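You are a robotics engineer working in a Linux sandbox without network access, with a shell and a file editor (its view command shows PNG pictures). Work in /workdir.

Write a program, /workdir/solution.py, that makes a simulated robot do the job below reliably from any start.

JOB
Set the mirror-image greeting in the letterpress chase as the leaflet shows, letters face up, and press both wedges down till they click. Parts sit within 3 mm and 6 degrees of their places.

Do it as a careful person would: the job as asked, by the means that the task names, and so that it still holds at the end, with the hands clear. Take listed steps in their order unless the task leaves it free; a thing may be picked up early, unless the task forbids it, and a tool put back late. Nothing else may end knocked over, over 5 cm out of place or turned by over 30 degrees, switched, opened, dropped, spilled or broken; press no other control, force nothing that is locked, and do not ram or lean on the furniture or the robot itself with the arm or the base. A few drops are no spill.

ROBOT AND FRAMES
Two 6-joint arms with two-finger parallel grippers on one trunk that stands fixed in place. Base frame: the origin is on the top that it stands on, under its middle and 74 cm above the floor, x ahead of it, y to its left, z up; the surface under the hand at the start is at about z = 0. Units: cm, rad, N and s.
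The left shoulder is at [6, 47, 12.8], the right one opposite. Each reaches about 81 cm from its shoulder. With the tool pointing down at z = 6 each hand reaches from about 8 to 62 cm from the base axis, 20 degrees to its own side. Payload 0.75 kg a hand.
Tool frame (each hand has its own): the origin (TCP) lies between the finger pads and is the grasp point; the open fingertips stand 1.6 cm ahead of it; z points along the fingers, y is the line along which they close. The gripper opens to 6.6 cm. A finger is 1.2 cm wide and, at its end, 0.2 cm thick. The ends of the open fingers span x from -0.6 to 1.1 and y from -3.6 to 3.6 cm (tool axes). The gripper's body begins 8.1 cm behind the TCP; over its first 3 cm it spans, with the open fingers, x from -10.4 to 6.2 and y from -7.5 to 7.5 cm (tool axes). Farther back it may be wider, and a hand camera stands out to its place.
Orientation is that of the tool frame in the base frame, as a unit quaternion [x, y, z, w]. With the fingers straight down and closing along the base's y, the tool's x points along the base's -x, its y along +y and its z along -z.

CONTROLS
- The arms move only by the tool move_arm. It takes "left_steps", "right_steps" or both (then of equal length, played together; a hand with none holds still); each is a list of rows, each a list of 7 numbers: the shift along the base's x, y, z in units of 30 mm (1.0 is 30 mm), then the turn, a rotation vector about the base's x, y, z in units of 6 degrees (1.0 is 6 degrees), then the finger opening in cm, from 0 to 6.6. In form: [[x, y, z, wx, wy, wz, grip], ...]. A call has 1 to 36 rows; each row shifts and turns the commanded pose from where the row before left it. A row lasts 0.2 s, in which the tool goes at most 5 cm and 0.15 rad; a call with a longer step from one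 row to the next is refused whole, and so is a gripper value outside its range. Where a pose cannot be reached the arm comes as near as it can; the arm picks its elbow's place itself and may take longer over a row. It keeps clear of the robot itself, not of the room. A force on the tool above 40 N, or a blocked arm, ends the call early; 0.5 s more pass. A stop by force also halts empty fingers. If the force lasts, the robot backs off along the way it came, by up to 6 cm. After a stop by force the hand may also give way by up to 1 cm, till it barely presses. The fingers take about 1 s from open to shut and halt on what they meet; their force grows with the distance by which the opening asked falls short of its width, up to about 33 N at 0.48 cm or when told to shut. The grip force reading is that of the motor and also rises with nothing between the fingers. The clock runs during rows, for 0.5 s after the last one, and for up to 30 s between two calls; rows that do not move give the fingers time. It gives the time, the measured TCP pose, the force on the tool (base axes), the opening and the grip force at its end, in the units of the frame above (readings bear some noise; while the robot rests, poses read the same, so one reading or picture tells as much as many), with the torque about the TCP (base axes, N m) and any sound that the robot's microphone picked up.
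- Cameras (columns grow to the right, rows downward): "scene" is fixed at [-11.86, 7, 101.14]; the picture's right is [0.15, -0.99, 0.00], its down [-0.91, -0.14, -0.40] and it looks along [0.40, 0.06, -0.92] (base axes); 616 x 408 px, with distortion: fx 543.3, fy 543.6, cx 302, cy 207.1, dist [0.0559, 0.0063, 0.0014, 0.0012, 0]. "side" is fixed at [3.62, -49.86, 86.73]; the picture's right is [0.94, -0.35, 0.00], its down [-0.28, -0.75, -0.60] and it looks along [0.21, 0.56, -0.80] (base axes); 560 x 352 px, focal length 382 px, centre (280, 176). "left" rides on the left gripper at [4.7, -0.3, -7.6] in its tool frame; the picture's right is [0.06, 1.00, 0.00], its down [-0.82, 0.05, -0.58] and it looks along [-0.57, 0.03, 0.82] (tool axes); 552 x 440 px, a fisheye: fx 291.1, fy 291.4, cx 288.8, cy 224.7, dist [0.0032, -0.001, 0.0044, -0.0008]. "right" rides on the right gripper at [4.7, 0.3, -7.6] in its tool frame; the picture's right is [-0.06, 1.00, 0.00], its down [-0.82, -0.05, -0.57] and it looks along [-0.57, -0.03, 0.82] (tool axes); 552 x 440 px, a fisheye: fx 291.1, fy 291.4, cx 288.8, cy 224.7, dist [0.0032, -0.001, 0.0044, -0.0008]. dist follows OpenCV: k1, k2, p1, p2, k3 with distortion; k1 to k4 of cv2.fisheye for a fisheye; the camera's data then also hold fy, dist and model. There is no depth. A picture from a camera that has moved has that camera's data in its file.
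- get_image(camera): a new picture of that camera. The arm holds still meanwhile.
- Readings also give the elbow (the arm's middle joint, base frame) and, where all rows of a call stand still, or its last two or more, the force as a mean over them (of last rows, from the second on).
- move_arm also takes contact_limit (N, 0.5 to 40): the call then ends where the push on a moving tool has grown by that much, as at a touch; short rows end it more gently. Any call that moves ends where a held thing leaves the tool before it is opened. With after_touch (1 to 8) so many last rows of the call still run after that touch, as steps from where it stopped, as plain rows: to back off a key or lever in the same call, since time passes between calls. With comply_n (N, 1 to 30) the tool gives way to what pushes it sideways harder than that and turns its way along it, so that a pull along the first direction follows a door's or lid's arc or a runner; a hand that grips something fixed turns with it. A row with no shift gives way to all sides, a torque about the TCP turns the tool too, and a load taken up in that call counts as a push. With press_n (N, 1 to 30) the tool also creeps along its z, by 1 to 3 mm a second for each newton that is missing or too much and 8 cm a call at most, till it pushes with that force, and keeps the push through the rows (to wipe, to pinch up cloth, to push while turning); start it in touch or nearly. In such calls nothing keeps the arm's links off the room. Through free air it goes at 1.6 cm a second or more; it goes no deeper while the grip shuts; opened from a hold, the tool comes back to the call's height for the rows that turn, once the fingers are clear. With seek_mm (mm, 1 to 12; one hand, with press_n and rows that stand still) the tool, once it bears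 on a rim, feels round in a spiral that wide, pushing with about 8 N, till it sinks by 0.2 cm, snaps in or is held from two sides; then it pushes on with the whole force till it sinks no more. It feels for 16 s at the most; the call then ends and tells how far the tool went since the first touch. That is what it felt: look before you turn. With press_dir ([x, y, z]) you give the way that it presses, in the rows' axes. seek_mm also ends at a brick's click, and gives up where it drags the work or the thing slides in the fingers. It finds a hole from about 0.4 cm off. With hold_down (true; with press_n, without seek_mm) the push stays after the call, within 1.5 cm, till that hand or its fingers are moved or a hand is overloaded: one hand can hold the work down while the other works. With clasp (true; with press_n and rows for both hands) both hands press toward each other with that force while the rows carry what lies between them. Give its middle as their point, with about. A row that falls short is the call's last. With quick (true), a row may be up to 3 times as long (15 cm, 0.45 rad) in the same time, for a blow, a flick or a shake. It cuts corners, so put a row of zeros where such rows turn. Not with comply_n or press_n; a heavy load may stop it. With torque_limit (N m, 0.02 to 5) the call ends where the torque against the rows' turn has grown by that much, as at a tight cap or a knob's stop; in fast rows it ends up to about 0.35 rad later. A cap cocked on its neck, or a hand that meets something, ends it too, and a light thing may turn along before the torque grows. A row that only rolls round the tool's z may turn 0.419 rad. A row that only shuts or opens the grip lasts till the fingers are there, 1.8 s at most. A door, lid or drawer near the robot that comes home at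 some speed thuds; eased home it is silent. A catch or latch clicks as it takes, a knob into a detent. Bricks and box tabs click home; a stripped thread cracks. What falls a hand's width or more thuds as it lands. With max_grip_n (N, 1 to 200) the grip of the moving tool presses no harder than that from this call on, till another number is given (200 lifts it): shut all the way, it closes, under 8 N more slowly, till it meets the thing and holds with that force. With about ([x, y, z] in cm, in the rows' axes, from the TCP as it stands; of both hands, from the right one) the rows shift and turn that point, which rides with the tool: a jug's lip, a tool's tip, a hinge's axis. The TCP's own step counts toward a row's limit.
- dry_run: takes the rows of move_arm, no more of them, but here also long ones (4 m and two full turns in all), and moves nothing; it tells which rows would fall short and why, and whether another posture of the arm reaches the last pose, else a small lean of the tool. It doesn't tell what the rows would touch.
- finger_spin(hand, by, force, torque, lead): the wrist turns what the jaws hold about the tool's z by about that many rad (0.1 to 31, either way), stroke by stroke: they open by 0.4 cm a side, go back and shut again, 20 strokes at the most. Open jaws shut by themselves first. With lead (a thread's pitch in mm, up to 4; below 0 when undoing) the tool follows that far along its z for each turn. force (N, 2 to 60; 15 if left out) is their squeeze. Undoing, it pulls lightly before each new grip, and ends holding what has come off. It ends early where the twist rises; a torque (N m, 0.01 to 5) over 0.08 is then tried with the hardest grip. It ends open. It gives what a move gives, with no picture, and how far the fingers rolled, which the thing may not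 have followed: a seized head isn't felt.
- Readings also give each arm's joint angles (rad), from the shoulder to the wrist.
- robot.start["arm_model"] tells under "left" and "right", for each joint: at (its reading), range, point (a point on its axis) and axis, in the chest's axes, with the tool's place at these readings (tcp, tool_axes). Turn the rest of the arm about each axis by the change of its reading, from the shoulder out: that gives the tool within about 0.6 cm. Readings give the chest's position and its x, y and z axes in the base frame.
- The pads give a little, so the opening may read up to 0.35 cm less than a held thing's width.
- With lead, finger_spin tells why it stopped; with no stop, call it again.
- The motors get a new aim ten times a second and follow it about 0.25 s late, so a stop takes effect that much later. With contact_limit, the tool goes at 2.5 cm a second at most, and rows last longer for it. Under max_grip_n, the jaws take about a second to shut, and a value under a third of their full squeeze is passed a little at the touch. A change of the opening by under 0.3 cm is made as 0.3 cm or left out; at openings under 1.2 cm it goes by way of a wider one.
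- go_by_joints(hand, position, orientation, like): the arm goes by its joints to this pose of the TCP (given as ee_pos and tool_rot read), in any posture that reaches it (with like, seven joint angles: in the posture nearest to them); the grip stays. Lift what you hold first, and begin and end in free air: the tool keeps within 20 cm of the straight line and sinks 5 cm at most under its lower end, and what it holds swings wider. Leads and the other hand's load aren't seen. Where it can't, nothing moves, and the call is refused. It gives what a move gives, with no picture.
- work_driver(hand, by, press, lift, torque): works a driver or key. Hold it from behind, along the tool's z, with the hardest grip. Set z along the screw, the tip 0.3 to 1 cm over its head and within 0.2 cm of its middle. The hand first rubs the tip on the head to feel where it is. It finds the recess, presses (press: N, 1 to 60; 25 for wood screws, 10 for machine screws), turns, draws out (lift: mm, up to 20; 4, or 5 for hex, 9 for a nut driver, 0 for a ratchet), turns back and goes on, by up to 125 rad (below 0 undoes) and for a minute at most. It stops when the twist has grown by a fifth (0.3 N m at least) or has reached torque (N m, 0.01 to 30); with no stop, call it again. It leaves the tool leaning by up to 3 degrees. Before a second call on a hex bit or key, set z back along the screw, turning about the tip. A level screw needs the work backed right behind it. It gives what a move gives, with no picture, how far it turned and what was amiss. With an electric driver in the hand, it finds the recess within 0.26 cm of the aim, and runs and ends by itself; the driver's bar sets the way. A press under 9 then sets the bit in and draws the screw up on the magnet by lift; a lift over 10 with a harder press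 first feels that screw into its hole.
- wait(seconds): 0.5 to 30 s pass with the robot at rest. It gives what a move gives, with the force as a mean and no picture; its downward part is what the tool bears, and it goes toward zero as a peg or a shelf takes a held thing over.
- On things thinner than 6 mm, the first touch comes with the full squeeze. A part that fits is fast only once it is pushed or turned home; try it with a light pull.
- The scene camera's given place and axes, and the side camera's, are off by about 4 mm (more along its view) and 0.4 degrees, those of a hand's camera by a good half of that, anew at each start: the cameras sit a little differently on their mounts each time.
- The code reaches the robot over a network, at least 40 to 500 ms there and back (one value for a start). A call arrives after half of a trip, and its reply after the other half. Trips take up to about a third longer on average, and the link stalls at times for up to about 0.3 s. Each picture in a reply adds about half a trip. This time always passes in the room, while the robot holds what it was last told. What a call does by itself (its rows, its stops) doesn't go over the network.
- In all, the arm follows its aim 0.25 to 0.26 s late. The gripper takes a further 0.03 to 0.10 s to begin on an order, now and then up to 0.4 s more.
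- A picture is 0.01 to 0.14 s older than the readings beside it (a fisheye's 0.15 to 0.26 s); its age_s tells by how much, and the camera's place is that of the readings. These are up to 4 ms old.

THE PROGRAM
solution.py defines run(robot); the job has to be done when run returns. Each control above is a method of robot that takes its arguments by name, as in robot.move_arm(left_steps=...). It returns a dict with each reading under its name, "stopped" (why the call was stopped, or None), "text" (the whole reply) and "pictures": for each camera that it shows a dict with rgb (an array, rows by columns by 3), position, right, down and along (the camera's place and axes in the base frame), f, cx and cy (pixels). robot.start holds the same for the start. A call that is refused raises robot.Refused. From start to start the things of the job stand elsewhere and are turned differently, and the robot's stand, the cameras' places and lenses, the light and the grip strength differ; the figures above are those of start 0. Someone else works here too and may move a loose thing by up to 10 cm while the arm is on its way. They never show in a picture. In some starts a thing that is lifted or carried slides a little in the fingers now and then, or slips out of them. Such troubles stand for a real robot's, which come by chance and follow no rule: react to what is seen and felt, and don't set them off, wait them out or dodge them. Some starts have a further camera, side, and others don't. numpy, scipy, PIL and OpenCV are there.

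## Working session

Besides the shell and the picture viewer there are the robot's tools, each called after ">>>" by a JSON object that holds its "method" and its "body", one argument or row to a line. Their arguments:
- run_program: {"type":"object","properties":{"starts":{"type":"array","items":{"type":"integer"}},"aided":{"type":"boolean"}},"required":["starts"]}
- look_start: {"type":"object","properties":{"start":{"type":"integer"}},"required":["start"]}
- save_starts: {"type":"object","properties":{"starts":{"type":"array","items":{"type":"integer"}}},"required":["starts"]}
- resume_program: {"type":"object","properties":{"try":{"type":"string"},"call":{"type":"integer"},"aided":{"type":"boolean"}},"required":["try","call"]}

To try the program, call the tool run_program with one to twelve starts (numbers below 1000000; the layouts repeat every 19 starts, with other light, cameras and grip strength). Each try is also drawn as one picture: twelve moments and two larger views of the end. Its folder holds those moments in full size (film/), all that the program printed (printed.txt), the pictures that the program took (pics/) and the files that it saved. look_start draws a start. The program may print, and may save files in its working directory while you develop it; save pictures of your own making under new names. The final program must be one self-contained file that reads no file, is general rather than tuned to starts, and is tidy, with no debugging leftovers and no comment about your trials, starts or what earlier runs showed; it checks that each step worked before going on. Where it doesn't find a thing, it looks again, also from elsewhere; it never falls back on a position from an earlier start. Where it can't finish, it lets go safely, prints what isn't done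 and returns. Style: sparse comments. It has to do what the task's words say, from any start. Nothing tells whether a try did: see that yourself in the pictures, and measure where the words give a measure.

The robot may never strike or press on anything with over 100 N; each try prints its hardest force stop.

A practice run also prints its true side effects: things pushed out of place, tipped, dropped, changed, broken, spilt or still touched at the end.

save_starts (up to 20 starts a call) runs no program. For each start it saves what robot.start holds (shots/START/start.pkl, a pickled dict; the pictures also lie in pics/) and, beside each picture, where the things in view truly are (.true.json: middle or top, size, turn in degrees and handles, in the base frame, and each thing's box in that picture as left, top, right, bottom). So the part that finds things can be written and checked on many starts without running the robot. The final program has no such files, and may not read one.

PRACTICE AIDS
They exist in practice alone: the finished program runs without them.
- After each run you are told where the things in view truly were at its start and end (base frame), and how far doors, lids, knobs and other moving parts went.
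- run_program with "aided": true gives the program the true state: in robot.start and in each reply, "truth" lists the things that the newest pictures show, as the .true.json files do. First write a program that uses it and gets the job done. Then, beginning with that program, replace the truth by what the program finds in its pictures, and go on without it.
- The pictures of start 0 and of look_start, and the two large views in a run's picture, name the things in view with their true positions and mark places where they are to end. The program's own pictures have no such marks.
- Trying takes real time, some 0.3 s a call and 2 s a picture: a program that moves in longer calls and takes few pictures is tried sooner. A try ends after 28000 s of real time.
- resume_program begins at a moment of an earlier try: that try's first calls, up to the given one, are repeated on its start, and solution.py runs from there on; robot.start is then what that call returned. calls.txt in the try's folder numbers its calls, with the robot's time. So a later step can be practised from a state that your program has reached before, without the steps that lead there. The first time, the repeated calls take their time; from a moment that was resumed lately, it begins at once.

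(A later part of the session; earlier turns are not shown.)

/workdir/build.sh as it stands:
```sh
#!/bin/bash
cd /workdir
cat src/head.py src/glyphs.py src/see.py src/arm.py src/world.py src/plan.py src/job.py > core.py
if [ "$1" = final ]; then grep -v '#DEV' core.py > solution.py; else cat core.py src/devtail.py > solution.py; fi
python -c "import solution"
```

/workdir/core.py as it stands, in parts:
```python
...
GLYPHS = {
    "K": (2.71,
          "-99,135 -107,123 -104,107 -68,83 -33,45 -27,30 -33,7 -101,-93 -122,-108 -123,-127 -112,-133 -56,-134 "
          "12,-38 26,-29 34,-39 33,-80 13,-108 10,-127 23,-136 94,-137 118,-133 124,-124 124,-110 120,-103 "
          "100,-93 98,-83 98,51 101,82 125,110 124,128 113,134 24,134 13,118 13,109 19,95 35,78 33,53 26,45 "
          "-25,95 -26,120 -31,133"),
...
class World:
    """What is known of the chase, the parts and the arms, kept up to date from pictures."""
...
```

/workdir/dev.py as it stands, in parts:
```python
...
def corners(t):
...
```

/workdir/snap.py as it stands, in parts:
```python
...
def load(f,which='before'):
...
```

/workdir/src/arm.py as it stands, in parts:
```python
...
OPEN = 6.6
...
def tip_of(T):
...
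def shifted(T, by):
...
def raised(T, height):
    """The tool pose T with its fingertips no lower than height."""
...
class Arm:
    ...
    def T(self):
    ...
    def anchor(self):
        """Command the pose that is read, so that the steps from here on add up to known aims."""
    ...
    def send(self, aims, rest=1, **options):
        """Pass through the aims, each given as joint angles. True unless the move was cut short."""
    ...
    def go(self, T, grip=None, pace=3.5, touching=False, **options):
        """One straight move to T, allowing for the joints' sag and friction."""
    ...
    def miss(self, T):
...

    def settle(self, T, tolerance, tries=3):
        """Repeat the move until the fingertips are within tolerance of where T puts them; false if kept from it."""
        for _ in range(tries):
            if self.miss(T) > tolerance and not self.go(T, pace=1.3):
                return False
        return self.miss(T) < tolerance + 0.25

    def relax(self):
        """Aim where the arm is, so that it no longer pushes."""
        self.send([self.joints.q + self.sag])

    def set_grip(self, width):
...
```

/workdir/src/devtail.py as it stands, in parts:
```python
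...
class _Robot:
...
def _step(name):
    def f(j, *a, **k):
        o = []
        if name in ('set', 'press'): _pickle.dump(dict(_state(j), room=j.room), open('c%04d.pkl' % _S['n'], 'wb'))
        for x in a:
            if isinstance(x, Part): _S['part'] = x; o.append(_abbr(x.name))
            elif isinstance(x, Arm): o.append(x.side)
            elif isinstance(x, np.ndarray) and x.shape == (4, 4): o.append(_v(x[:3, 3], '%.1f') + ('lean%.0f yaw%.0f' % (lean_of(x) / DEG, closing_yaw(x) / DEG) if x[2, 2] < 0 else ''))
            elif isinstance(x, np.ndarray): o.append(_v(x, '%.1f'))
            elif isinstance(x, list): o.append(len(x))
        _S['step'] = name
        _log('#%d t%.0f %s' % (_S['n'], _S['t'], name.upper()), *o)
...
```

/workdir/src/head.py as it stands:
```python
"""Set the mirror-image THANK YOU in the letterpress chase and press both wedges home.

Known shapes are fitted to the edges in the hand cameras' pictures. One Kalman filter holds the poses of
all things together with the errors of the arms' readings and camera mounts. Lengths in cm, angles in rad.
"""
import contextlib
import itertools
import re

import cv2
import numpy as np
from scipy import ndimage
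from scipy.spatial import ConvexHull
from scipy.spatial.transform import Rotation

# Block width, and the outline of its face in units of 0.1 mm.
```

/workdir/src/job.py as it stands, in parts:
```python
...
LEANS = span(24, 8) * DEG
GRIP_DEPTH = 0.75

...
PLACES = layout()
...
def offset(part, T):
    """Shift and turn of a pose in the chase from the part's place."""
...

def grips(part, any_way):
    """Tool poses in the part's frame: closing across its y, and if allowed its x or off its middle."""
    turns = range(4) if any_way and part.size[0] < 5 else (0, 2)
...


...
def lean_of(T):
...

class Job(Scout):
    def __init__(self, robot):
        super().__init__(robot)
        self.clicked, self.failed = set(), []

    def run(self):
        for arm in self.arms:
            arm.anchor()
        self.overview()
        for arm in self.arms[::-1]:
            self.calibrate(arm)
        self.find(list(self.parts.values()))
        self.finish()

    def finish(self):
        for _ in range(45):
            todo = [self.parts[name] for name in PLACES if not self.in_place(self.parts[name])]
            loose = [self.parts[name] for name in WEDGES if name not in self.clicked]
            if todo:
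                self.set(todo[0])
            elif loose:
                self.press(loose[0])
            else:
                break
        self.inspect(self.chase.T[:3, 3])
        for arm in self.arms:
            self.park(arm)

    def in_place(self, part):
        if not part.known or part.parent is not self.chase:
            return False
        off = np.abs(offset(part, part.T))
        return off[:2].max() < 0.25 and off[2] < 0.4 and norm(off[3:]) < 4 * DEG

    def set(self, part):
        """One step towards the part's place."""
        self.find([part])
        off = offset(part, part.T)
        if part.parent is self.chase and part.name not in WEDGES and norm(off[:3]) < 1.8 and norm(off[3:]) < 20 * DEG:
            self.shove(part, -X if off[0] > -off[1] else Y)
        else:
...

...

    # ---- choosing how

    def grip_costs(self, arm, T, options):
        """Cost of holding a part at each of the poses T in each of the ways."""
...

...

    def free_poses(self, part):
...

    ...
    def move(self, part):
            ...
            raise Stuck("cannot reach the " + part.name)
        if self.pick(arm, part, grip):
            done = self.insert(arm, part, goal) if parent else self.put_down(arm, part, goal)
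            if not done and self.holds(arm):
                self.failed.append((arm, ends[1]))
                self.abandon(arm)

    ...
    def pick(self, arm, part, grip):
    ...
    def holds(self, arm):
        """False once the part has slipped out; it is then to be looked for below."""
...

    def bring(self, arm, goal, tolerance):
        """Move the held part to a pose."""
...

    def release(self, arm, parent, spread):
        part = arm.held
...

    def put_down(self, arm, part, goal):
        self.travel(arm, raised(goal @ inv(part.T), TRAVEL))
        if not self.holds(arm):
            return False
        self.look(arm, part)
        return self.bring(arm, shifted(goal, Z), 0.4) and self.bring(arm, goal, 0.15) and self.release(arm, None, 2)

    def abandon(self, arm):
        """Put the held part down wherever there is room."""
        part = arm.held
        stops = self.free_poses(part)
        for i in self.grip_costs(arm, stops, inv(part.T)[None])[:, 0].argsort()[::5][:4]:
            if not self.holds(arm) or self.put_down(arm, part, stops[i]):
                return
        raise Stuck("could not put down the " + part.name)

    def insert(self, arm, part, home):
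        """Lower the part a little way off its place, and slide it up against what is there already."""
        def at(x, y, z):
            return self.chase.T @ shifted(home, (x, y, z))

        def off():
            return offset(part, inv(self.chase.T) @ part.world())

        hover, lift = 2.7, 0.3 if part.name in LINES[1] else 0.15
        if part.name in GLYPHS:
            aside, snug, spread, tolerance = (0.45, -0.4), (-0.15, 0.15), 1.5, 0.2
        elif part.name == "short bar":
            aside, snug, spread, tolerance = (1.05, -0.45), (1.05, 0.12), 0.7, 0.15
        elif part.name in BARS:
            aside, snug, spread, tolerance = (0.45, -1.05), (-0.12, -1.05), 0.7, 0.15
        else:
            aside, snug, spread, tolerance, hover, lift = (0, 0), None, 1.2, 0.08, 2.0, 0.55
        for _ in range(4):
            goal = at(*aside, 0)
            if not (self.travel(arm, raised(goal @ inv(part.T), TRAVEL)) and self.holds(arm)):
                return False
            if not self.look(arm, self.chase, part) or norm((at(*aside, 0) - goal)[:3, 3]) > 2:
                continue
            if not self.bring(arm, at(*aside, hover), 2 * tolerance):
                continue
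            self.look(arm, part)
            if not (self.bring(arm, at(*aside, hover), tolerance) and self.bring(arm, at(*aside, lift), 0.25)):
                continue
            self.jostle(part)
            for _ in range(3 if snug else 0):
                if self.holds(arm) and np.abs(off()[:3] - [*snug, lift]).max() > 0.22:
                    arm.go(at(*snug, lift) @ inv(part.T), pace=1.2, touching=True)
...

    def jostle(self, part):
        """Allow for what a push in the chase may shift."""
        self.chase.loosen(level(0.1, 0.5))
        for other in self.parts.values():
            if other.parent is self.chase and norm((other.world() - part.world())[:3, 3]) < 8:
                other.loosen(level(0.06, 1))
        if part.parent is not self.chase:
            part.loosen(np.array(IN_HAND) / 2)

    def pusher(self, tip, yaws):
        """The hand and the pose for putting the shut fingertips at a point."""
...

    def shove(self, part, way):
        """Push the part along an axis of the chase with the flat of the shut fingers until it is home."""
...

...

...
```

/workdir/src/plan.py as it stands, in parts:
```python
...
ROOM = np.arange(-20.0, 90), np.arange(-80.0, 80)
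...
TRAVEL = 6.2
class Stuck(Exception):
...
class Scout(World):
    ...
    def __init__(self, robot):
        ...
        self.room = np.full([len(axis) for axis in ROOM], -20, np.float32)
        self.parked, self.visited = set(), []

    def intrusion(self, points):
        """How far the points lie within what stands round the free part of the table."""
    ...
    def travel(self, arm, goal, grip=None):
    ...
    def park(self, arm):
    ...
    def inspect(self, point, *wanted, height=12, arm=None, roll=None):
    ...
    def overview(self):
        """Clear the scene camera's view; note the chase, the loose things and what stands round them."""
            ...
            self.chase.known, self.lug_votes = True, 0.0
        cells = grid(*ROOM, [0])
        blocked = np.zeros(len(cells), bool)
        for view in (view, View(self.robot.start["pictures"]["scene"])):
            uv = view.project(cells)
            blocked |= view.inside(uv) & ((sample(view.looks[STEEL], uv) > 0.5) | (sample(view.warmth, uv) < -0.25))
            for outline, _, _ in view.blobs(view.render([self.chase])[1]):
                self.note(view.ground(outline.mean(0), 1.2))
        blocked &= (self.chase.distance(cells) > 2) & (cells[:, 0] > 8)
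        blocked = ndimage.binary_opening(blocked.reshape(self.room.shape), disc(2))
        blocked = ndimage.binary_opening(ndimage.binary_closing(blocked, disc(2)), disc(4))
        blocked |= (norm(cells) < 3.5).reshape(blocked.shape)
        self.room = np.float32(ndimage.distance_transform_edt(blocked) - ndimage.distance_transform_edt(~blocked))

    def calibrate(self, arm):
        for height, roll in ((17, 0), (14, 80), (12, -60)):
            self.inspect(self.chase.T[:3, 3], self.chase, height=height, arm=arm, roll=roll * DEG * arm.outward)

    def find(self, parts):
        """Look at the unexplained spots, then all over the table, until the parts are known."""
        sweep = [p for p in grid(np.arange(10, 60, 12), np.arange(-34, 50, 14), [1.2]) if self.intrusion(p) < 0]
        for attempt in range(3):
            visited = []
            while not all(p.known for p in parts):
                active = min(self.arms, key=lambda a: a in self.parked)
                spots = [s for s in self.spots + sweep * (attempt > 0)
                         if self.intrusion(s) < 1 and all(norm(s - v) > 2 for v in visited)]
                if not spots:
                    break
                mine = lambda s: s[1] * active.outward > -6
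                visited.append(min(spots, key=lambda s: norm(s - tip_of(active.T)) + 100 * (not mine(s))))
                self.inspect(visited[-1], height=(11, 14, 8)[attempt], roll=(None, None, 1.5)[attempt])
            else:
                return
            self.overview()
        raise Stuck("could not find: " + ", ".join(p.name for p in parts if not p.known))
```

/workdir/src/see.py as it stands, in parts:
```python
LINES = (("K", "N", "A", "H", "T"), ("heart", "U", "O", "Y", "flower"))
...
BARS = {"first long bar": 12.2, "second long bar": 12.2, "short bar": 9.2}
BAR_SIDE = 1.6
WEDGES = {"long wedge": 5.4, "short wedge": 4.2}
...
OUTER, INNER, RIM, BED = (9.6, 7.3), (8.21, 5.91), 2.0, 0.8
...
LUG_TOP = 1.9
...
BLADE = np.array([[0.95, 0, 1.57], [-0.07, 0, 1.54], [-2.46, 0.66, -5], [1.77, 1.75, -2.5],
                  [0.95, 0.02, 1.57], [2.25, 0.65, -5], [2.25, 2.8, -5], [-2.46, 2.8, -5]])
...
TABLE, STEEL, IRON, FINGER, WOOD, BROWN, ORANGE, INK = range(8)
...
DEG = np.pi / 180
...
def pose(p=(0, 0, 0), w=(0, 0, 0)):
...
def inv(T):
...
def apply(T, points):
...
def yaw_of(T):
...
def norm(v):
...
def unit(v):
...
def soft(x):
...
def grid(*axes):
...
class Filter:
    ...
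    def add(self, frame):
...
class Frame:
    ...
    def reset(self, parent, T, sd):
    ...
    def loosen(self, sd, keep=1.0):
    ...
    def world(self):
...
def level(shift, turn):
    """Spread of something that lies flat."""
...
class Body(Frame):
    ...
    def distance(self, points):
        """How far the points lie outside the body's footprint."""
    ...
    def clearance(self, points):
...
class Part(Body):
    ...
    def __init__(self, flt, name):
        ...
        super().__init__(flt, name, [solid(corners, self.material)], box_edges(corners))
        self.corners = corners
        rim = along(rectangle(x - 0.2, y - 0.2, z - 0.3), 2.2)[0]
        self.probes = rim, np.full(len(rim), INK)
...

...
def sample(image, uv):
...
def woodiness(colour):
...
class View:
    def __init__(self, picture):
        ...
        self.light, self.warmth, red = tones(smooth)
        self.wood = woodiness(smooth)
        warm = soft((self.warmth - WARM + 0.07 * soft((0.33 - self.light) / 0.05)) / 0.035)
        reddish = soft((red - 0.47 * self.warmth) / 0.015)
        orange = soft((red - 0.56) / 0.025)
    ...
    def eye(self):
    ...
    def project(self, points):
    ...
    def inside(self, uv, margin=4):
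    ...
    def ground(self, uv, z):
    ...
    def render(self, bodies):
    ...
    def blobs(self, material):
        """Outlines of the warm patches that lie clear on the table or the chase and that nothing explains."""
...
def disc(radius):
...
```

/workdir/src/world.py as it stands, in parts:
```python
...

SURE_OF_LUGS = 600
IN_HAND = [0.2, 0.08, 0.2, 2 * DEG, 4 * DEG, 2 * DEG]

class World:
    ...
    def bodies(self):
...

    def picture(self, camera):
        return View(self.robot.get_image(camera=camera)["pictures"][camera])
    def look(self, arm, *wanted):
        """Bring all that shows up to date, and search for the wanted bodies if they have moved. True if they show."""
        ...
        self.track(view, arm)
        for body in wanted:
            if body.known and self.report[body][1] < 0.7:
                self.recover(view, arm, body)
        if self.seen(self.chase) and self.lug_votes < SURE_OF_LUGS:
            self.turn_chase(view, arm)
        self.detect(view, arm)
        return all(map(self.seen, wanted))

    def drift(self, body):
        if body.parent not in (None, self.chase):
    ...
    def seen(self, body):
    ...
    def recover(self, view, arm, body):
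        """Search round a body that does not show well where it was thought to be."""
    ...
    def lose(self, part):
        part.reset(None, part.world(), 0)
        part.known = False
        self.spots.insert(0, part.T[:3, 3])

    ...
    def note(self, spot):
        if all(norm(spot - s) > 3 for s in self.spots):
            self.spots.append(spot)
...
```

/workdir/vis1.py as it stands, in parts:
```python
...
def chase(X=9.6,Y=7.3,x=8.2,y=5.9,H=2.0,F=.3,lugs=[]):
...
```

View /workdir/tmp/a.png

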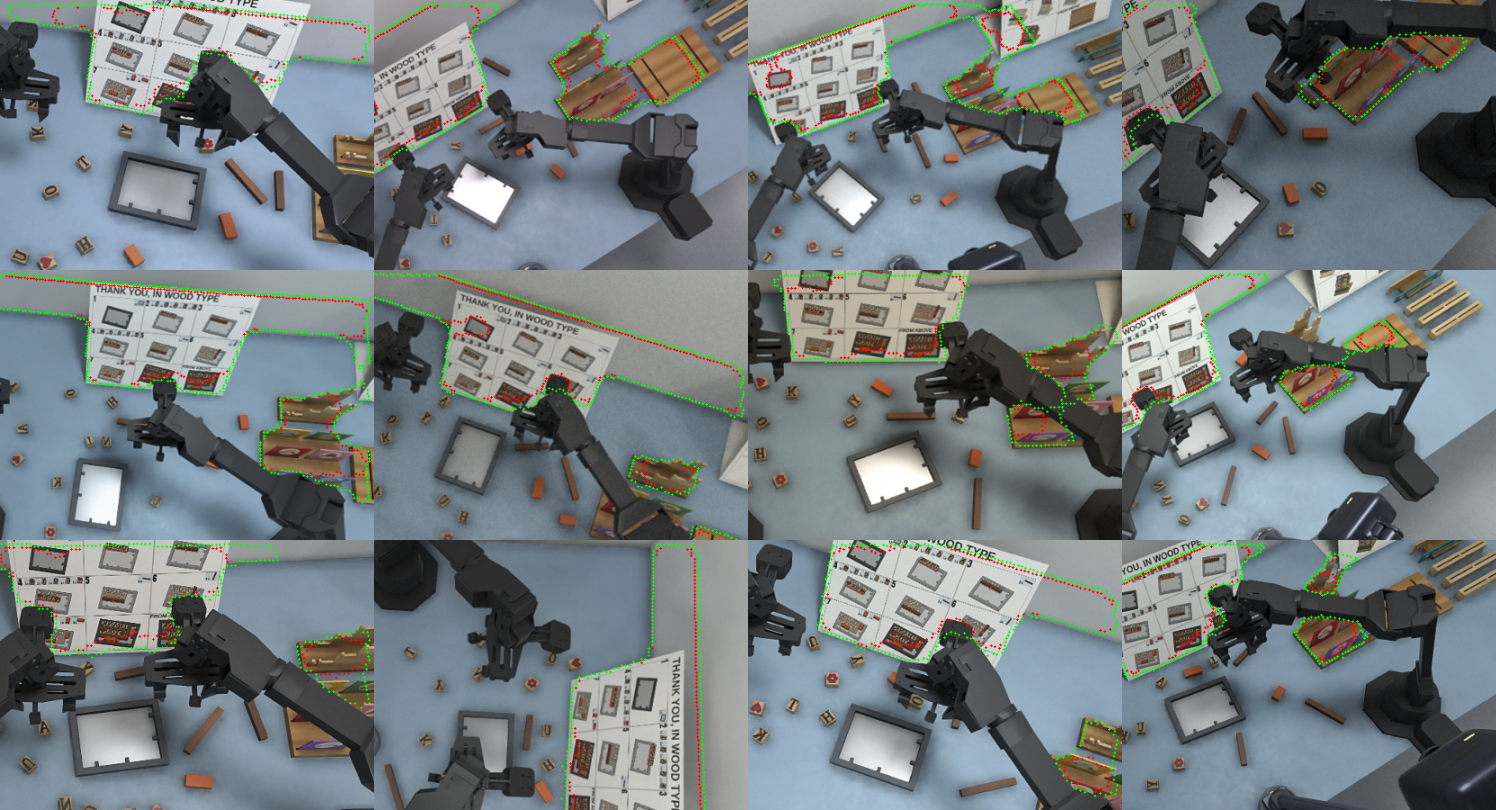

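```bash
cd /workdir && cp -r src src_v2 && python - <<'E'
import re
def sub(path, old, new, count=1):
    s=open(path).read()
    assert s.count(old)>=1, (path, old[:60])
    open(path,'w').write(s.replace(old,new,count))
def between(path, a, b, new):
    s=open(path).read(); i=s.index(a); j=s.index(b,i) if b else len(s)
    open(path,'w').write(s[:i]+new+s[j:])

between('src/arm.py','    def settle(','    def relax(','''    def excess(self, T):
        return tip_of(self.T)[2] - tip_of(T)[2]

    def settle(self, T, tolerance):
        """Repeat the move until the fingertips are within tolerance of where T puts them; false if kept from it."""
        sag = self.sag
        for blocked in (0.9, 0.5, 0.5):
            if self.miss(T) > tolerance and not self.go(T, pace=1.3) or self.excess(T) > blocked:
                break
        else:
            if self.miss(T) < tolerance + 0.25:
                return True
        self.sag = sag
        self.relax()
        return False

''')

between('src/world.py','        for body in wanted:\n','        if self.seen(self.chase) and self.lug','''        for body in wanted:
            if body.known and self.report[body][1] < 0.7:
                self.recover(view, arm, body)
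        for part in self.in_chase():
            if part not in wanted and self.seen(self.chase) and self.report[part][0] >= 20 and self.report[part][1] < 0.65:
                self.recover(view, arm, part)
            missing = self.seen(self.chase) and self.report[part][0] >= 20 and self.report[part][1] < 0.45
            part.missed = 0 if self.seen(part) else part.missed + missing
''')
sub('src/world.py','''    def picture(self, camera):''','''    def in_chase(self):
        return [p for p in self.parts.values() if p.known and p.parent is self.chase]

    def picture(self, camera):''')
sub('src/world.py','''        part.known = False
''','''        part.known, part.missed = False, 0
''')
sub('src/world.py','''        if all(norm(spot - s) > 3 for s in self.spots):''','''        if (spot[:2] > WORKPLACE[0]).all() and (spot[:2] < WORKPLACE[1]).all() and all(norm(spot - s) > 3 for s in self.spots):''')
sub('src/world.py','''SURE_OF_LUGS = 600
''','''WORKPLACE = (0, -42), (66, 54)
SURE_OF_LUGS = 600
''')
sub('src/see.py','''        self.corners = corners
''','''        self.corners, self.missed = corners, 0
''')

between('src/plan.py','        cells = grid(*ROOM, [0])\n','    def calibrate(','''        for view in (view, View(self.robot.start["pictures"]["scene"])):
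            self.map_room(view)
            for outline, _, _ in view.blobs(view.render([self.chase])[1]):
                self.note(view.ground(outline.mean(0), 1.2))

    def map_room(self, view):
        """Large patches that are neither table nor robot are things to keep clear of."""
        cells = grid(*ROOM, [0]).reshape(*self.room.shape, 3)
        uv = view.project(cells)
        vivid = np.hypot(view.warmth - 0.2, 2 * view.hue) > 0.33
        odd = sample(np.maximum(view.looks[STEEL], vivid), uv) > 0.5
        self.clutter |= odd & view.inside(uv) & (self.chase.distance(cells) > 2) & (cells[..., 0] > 8)
        patches = ndimage.binary_opening(self.clutter, disc(2))
        large = ndimage.binary_opening(ndimage.binary_closing(patches, disc(2)), disc(4))
        fringe = ndimage.binary_opening(ndimage.binary_closing(self.clutter, disc(1)), disc(2))
        large = ndimage.binary_dilation(large, disc(1), iterations=12, mask=fringe | large)
        blocked = large | ndimage.binary_closing(large, disc(4)) | (norm(cells) < 3.5)
        self.room = np.float32(ndimage.distance_transform_edt(blocked) - ndimage.distance_transform_edt(~blocked))

''')
sub('src/plan.py','''        self.parked, self.visited = set(), []''','''        self.clutter, self.parked = np.zeros(self.room.shape, bool), set()''')
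sub('src/plan.py','''roll=roll * DEG * arm.outward)
''','''roll=roll * DEG * arm.outward)
        self.map_room(self.picture("scene"))
''')
between('src/plan.py','    def find(',None,'''    def find(self, parts):
        """Look at the unexplained spots, then all over the table, until the parts are known."""
        sweep = [p for p in grid(np.arange(16, 56, 16), np.arange(-24, 46, 16), [1.2]) if self.intrusion(p) < 0]
        for height, roll, further in ((11, None, []), (14, None, []), (17, None, sweep), (8, 1.5, [])):
            visited = []
            while not all(p.known for p in parts):
                active = min(self.arms, key=lambda a: a in self.parked)
                spots = [s for s in self.spots + further if self.intrusion(s) < 2 and all(norm(s - v) > 2 for v in visited)]
                if not spots or len(visited) > 30:
                    break
                visited.append(min(spots, key=lambda s: norm(s - tip_of(active.T)) + 100 * (s[1] * active.outward < -6)))
                self.inspect(visited[-1], height=height, roll=roll)
            else:
                return
            self.overview()
        raise Stuck("could not find: " + ", ".join(p.name for p in parts if not p.known))
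''')
sub('src/see.py','''        self.wood = woodiness(smooth)
''','''        self.wood, self.hue = woodiness(smooth), red - 0.47 * self.warmth
''')
sub('src/see.py','soft((red - 0.47 * self.warmth) / 0.015)','soft(self.hue / 0.015)')

J='src/job.py'
sub(J,'GRIP_DEPTH = 0.75','''MAX_LEAN = 31 * DEG
GRIP_DEPTH = 0.7
WAYS = {"along": -X, "up": Y}''')
sub(J,'def grips(part, any_way):','''def lag(part, way):
    """How far a part in the chase has yet to go in one way."""
    off = offset(part, part.T)
    return 1.2 * abs(off[5]) - off[:3] @ WAYS[way]


def grips(part, any_way):''')
between(J,'class Job(Scout):','    # ---- choosing how','''class Job(Scout):
    def __init__(self, robot):
        super().__init__(robot)
        self.clicked, self.failed, self.tries = set(), [], collections.Counter()

    def run(self):
        for arm in self.arms:
            arm.anchor()
        self.overview()
        for arm in self.arms[::-1]:
            self.calibrate(arm)
        self.find(list(self.parts.values()))
        self.finish()

    def finish(self):
        for _ in range(70):
            doubtful = [part for part in self.in_chase() if part.missed >= 3]
            todo = [self.parts[name] for name in PLACES if not self.in_form(self.parts[name])]
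            loose = [self.parts[name] for name in WEDGES if name not in self.clicked]
            if doubtful:
                self.confirm(doubtful[0])
            elif todo:
                self.set(todo[0])
            elif loose:
                self.pack(0.2) or self.press(loose[0])
            else:
                return self.inspect(self.chase.T[:3, 3], self.chase)
        raise Stuck("too many steps went wrong")

    def in_form(self, part):
        """True if pushing is all that the part needs."""
        if part not in self.in_chase():
            return False
        off = np.abs(offset(part, part.T))
        return off[:2].max() < (0.5 if part.name in WEDGES else 1.9) and off[2] < 0.4 and norm(off[3:]) < 14 * DEG

    def undone(self):
        def sits(part):
            return self.in_form(part) and norm(offset(part, part.T)[:2]) < 0.4 and abs(offset(part, part.T)[5]) < 6 * DEG

        return ([f"the {name} is not in its place" for name in PLACES if not sits(self.parts[name])]
                + [f"the {name} has not clicked" for name in WEDGES if name not in self.clicked])

    def leave(self):
        """Let go of what is held and take both hands out of the way."""
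        for arm in sorted(self.arms, key=lambda a: a in self.parked):
            with contextlib.suppress(Stuck, self.robot.Refused):
                if self.holds(arm):
                    self.abandon(arm)
            with contextlib.suppress(self.robot.Refused):
                self.park(arm)

    def set(self, part):
        """One step towards the part's place."""
        self.find([part])
        if not self.pack(0.15 if part.name in WEDGES else 0.25 if part.name in list(BARS)[1:] else 0.45):
            self.move(part)
            if part in self.in_chase() and not self.seen(part):
                self.confirm(part)

    def confirm(self, part):
        wanted = (self.chase, part) if part.parent is self.chase else (part,)
        for height, roll in ((9, None), (8, 1.5), (12, -1)):
            self.inspect(part.world()[:3, 3], *wanted, height=height, roll=roll)
            if self.seen(part):
                return
        self.lose(part)

''')
sub(J,'''        if self.pick(arm, part, grip):
''','''        if self.pick(arm, part, grip):
            for key in (*WAYS, "press"):
                self.tries[part, key] = 0
''')
between(J,'    def bring(self','    def release(','''    def carrier(self, arm, goal):
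        """The tool pose that puts the held part at goal, or, if that has swivelled far, at a slant there."""
        tool = goal @ inv(arm.held.T)
        upright = unit(np.cross(Z, tool[:3, 2])) * max(lean_of(tool) - MAX_LEAN, 0)
        return pose(tip_of(tool), upright) @ shifted(tool, -tip_of(tool))

    def bring(self, arm, goal, tolerance):
        return self.holds(arm) and arm.settle(self.carrier(arm, goal), tolerance) and self.holds(arm)

''')
sub(J,'''        self.travel(arm, raised(goal @ inv(part.T), TRAVEL))
        if not self.holds(arm):
            return False
        self.look(arm, part)
''','''        if not (self.travel(arm, raised(self.carrier(arm, goal), TRAVEL)) and self.holds(arm)):
            return False
        self.look(arm, part)
''')
between(J,'    def abandon(self','    def jostle(','''    def abandon(self, arm):
        """Put the held part down wherever there is room."""
        part = arm.held
        stops = self.free_poses(part)
        costs = self.grip_costs(arm, np.array([self.carrier(arm, T) for T in stops]), np.eye(4)[None])[:, 0]
        for i in costs.argsort()[::7][:5]:
            if not self.holds(arm) or self.put_down(arm, part, stops[i]):
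                return
        raise Stuck("could not put down the " + part.name)

    def insert(self, arm, part, home):
        """Lower the part a little way off its place, and slide it up against what is there already."""
        def at(x, y, z):
            return self.chase.T @ shifted(home, (x, y, z))

        def off():
            return offset(part, inv(self.chase.T) @ part.world())

        for _ in range(4):
            aside, snug, lift = self.approach(part)
            goal, hover = at(*aside, 0), 2.1 if part.name in WEDGES else 2.7
            tolerance = 0.2 if part.name in GLYPHS else 0.15 if part.name in BARS else 0.1
            if not (self.travel(arm, raised(self.carrier(arm, goal), TRAVEL)) and self.holds(arm)):
                return False
            if not self.look(arm, self.chase, part) or norm((at(*aside, 0) - goal)[:3, 3]) > 2:
                continue
            if lean_of(goal @ inv(part.T)) > MAX_LEAN:
                return False
            if not (self.bring(arm, at(*aside, hover), 0.35) and self.look(arm, part)):
                continue
            aside, snug, lift = self.approach(part)
            if not self.bring(arm, at(*aside, hover), tolerance):
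                continue
            if part.name in WEDGES:
                for x, y in ((0, 0), (0, -0.3), (0, 0.3), (0.3, 0), (-0.3, 0), (0, 0)):
                    if self.holds(arm) and off()[2] > lift + 0.25:
                        arm.go(self.carrier(arm, at(x, y, lift - 0.15)), pace=1, touching=True)
            elif self.bring(arm, at(*aside, lift), 0.2):
                for _ in range(2):
                    if self.holds(arm) and np.abs(off()[:2] - snug).max() > 0.2:
                        arm.go(self.carrier(arm, at(*snug, lift)), pace=1.2, touching=True)
            self.jostle(part)
            if self.holds(arm):
                self.look(arm, part)
                if apply(inv(self.chase.T) @ part.world(), part.corners[::2])[:, 2].max() < LUG_TOP + 0.1:
                    return self.release(arm, self.chase, 0.7 if part.name in BARS else 1.3)
        return False

    def approach(self, part):
        """Where, from its place, the held part goes down, where it slides to, and how far above the bed."""
        x, y = (np.clip(max([0] + [lag(p, way) for p in self.in_chase() if self.in_form(p)]), 0, 0.45) for way in WAYS)
        tips = apply(inv(part.T), BLADE[:2])[:, 2].min()
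        lift = max((RIM if part.name in LINES[0] else BED + BAR_SIDE) + 0.25 - BED - tips, 0.15)
        if part.name in GLYPHS:
            return (0.42 + x, -0.4 - y), (-0.08, 0.06), min(lift, 0.75)
        if part.name in WEDGES:
            return (0, 0), (0, 0), 0.5
        if part.name == "short bar":
            return (1.0 + min(x, 0.25), -0.45), (1.0 + min(x, 0.25), 0.08), 0.15
        return (0.45, -1.0 - min(y, 0.25)), (-0.08, -1.0 - min(y, 0.25)), 0.15

''')
between(J,'    def shove(self',None,'''    def behind(self, part, T, way, gap):
        """The point for the fingertips, a gap behind the part at the pose T in the chase."""
        half = np.abs(PLACES[part.name][:3, :3] @ part.size) @ np.abs(WAYS[way]) / 2
        return apply(self.chase.T, [*(T[:3, 3] - WAYS[way] * (half + gap))[:2], BED + part.size[2] - 0.7])

    def can_shove(self, part, way):
        tip = self.behind(part, part.T, way, 0.75)
        points = tip + grid([-0.6, 0, 0.6], [-0.6, 0, 0.6], [-0.1]) @ self.chase.T[:3, :3].T
        clear = all(body.clearance(points).min() > 0 for body in self.bodies() if body is not part)
        return clear and self.in_form(part) and part.name not in WEDGES and self.tries[part, way] < 3

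    def pack(self, slack):
        """Push home the part that lags most and can be got at. False if none lags by more than slack."""
        lags = [(lag(part, way), part, way) for part in self.in_chase() for way in WAYS if self.can_shove(part, way)]
        most, part, way = max(lags, default=(0, None, None), key=first)
        if most > slack:
            self.tries[part, way] += 1
            self.shove(part, way)
        return most > slack

    def shove(self, part, way):
        """Push the part along an axis of the chase with the flat of the shut fingers until it is home."""
        def at(T, gap):
            return shifted(tool, self.behind(part, T, way, gap) - tip_of(tool))

        direction = WAYS[way]
        yaw = yaw_of(self.chase.T) + np.arctan2(-direction[0], direction[1])
        arm, tool = self.pusher(self.behind(part, part.T, way, 0.75), (yaw, yaw + np.pi))
        self.travel(arm, raised(tool, TRAVEL - 1), 0)
        if not self.look(arm, self.chase) or norm(tip_of(at(part.T, 0.75)) - tip_of(tool)) > 2:
            return self.confirm(part)
        if not (arm.settle(raised(at(part.T, 0.75), 3.7), 0.2) and arm.settle(at(part.T, 0.75), 0.15)):
            self.failed.append((arm, tool))
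            return self.confirm(part)
        home = shifted(part.T, direction * (direction @ (PLACES[part.name] - part.T)[:3, 3]))
        for _ in range(3):
            arm.go(at(home, 0.12), pace=0.5, touching=True)
            short = direction @ self.chase.T[:3, :3].T @ (self.behind(part, home, way, 0.3) - tip_of(arm.T))
            if short < -0.05:
                break
        part.reset(self.chase, shifted(home, -direction * max(short, 0)), level(0.15, 1.5))
        self.jostle(part)
        arm.go(at(home, 0.6), pace=1.2, touching=True)
        arm.go(raised(at(home, 0.6), TRAVEL), pace=1.5)
        arm.set_grip(OPEN)
        if not self.look(arm, part):
            self.confirm(part)

    def press(self, part):
        def top():
            return apply(part.world(), Z * part.size[2])

        self.tries[part, "press"] += 1
        if self.tries[part, "press"] > 3:
            raise Stuck(f"the {part.name} does not go down")
        arm, tool = self.pusher(top(), yaw_of(part.world()) + np.arange(4) * np.pi / 2)
        self.travel(arm, raised(tool, TRAVEL), 0)
        clicks = arm.clicks
        if self.look(arm, self.chase) and arm.settle(shifted(tool, top() - tip_of(tool) + Z * 0.5), 0.2):
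            for force in (16, 30):
                if arm.clicks == clicks:
                    arm.send([], 10, press_n=force, press_dir=[0, 0, -1])
        arm.go(raised(arm.T, TRAVEL), pace=1.2)
        if arm.clicks > clicks:
            self.clicked.add(part.name)
            part.T = shifted(part.T, Z * (BED - part.T[2, 3]))
        else:
            self.failed.append((arm, tool))
            self.confirm(part)


def run(robot):
    job = Job(robot)
    try:
        job.run()
    except (Stuck, robot.Refused) as why:
        print("Stopped:", why)
    finally:
        job.leave()
    undone = job.undone()
    print("Not done: " + "; ".join(undone) if undone else "Done: the form is set and both wedges have clicked.")
''')
sub('src/head.py','import contextlib','import collections\nimport contextlib')
sub('src/devtail.py',"elif isinstance(x, list): o.append(len(x))","elif isinstance(x, list): o.append(len(x))\n            elif isinstance(x, str): o.append(x)")
E
./build.sh && sed -n '/def release/,/def put_down/p' src/job.py
```

```text
    def release(self, arm, parent, spread):
        part = arm.held
        T = inv(parent.T) @ part.world() if parent else part.world()
        arm.relax()
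        arm.set_grip(arm.width + spread)
        arm.held = None
        rest = BED + 0.12 * (part.name in WEDGES) if parent else 0
        part.reset(parent, pose((*T[:2, 3], rest), Z * yaw_of(T)), level(0.15, 3))
        arm.go(raised(arm.T, TRAVEL), pace=1.2)
        self.look(arm, part)
        return True

    def put_down(self, arm, part, goal):
```

```bash
cd /workdir && cat > d3.py <<'E'
# displaced in-chase parts: are they found again?
from snap import *
import sys,collections
from multiprocessing import Pool
def kind(b): return 'L' if b.name in GLYPHS else 'B' if b.name in BARS else 'W'
def one(f):
    rng=np.random.default_rng(int(f[-8:-4]))
    j,arm,s=load(f); ps=j.in_chase()
    if not ps or s['step'] not in('release','shove'): return []
    by={b.name:b for b in (j.chase,*j.parts.values())}; want=[by[n] for n in s['wanted']]
    World.look.__wrapped__(j,arm,*want); ref={p.name:(p.T.copy(),j.report[p]) for p in ps}
    j,arm,s=load(f); a=rng.uniform(.25,.7); d=[X,-Y][rng.integers(2)]*a
    moved=[p for p in ps if rng.random()<.4]
    for p in moved: p.T=shifted(p.T,d)
    World.look.__wrapped__(j,arm,*want)
    return [(f,p.name,kind(p),p in moved,ref[p.name][1][0],norm((p.T-ref[p.name][0])[:2,3]),j.seen(p),*j.report[p],*d[:2]) for p in ps]
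if __name__=='__main__':
    fs=[]
    for d in sorted(glob.glob('runs/%s_*'%sys.argv[1])):
        lim={'010_start2':400,'010_start3':410}.get(d[5:],9999)
        fs+=[f for f in sorted(glob.glob(d+'/s0*.pkl')) if int(f[-8:-4])<=lim]
    with Pool(2) as p: R=sum(p.map(one,fs,chunksize=20),[])
    G=collections.defaultdict(list)
    for r in R: G[r[2],r[3],r[4]>=20].append(r)
    for k,v in sorted(G.items()):
        e=np.array([r[5] for r in v]); sn=np.array([r[6] for r in v])
        print(k,len(v),'ok %.2f wrong-but-seen %.2f  e p50 %.2f p90 %.2f max %.2f'%((e<.15).mean(),((e>.2)&sn).mean(),*np.percentile(e,[50,90,100])))
    for r in [r for r in R if r[5]>.2 and r[6]][:25]: print(r[0][9:],r[1],r[3],np.array(r[4:],float))
E
export OMP_NUM_THREADS=1 OPENBLAS_NUM_THREADS=1; time python d3.py 010
```

```text
('B', False, np.False_) 12 ok 1.00 wrong-but-seen 0.00  e p50 0.00 p90 0.01 max 0.10
('B', False, np.True_) 91 ok 1.00 wrong-but-seen 0.00  e p50 0.00 p90 0.02 max 0.10
('B', True, np.False_) 9 ok 0.11 wrong-but-seen 0.00  e p50 0.41 p90 0.64 max 0.65
('B', True, np.True_) 69 ok 0.35 wrong-but-seen 0.51  e p50 0.30 p90 0.58 max 1.09
('L', False, np.False_) 207 ok 1.00 wrong-but-seen 0.00  e p50 0.00 p90 0.01 max 0.09
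('L', False, np.True_) 488 ok 1.00 wrong-but-seen 0.00  e p50 0.00 p90 0.01 max 0.26
('L', True, np.False_) 130 ok 0.07 wrong-but-seen 0.04  e p50 0.46 p90 0.64 max 0.69
('L', True, np.True_) 320 ok 0.96 wrong-but-seen 0.01  e p50 0.01 p90 0.05 max 0.63
('W', False, np.False_) 2 ok 1.00 wrong-but-seen 0.00  e p50 0.00 p90 0.00 max 0.00
('W', False, np.True_) 7 ok 1.00 wrong-but-seen 0.00  e p50 0.00 p90 0.00 max 0.01
('W', True, np.True_) 4 ok 1.00 wrong-but-seen 0.00  e p50 0.01 p90 0.02 max 0.03
start1/s0224.pkl first long bar True [51.    1.09  1.   49.    0.57 -0.   -0.49]
start1/s0337.pkl first long bar True [31.    0.26  1.   28.    0.86  0.26  0.  ]
start1/s0337.pkl second long bar True [74.    0.23  1.   80.    0.88  0.26  0.  ]
start1/s0350.pkl second long bar True [53.    0.46  1.   47.    0.94 -0.   -0.65]
start1/s0421.pkl first long bar True [29.    0.33  1.   26.    0.77  0.33  0.  ]
start2/s0341.pkl first long bar True [45.    0.53  1.   48.    0.71  0.52  0.  ]
start2/s0384.pkl first long bar True [46.    0.45  1.   50.    0.66  0.45  0.  ]
start3/s0289.pkl first long bar True [42.    0.63  1.   38.    0.66  0.63  0.  ]
start3/s0370.pkl first long bar True [48.    0.49  1.   23.    0.78 -0.   -0.62]
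start5/s0227.pkl N True [ 9.    0.44  1.   17.    0.71  0.47  0.  ]
start5/s0229.pkl first long bar True [44.    0.64  1.   43.    0.91  0.65  0.  ]
start5/s0238.pkl first long bar True [79.    0.44  1.   74.    0.65  0.44  0.  ]
start5/s0298.pkl first long bar True [33.    0.24  1.   29.    0.97 -0.   -0.48]
start5/s0344.pkl first long bar True [50.    0.57  1.   43.    0.91  0.56  0.  ]
start5/s0377.pkl first long bar True [35.    0.38  1.   36.    0.83  0.39  0.  ]
start5/s0388.pkl first long bar True [38.    0.27  1.   39.    0.77  0.34  0.  ]
start5/s0390.pkl first long bar True [ 84.     0.41   1.   104.     0.63   0.54   0.  ]
start5/s0400.pkl first long bar True [73.    0.34  1.   68.    0.71  0.34  0.  ]
start5/s0491.pkl N True [ 8.    0.4   1.   14.    0.71  0.59  0.  ]
start5/s0524.pkl first long bar True [29.    0.29  1.   28.    0.79  0.3   0.  ]
start5/s0524.pkl second long bar True [62.    0.3   1.   62.    0.97  0.3   0.  ]
start7/s0264.pkl H True [33.    0.44  1.   35.    0.69 -0.   -0.42]
start7/s0299.pkl first long bar True [43.    0.59  1.   41.    0.71  0.57  0.  ]
start7/s0333.pkl first long bar True [45.    0.67  1.   42.    0.83  0.66  0.  ]
start7/s0395.pkl heart True [17.    0.28  1.   17.    0.59 -0.   -0.28]
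real	1m47.513s
user	3m28.255s
sys	0m3.180s
```

```bash
cd /workdir && python - <<'E'
s=open('src/job.py').read()
old=s[s.index("        for other in self.parts.values():\n            if other.parent is self.chase and norm"):s.index("        if part.parent is not self.chase:\n            part.loosen")]
s=s.replace(old,'''        for other in self.in_chase():
            other.loosen(level(0.15, 0.7) if other.name in BARS else level(0.07, 1))
''')
s=s.replace('''            elif loose:
                self.pack(0.2) or self.press(loose[0])
            else:
                return self.inspect(self.chase.T[:3, 3], self.chase)
''','''            elif not loose:
                return self.inspect(self.chase.T[:3, 3], self.chase)
            elif not self.pack(0.2):
                self.press(loose[0])
''')
open('src/job.py','w').write(s)
E
./build.sh
```

```text
(no output)
```

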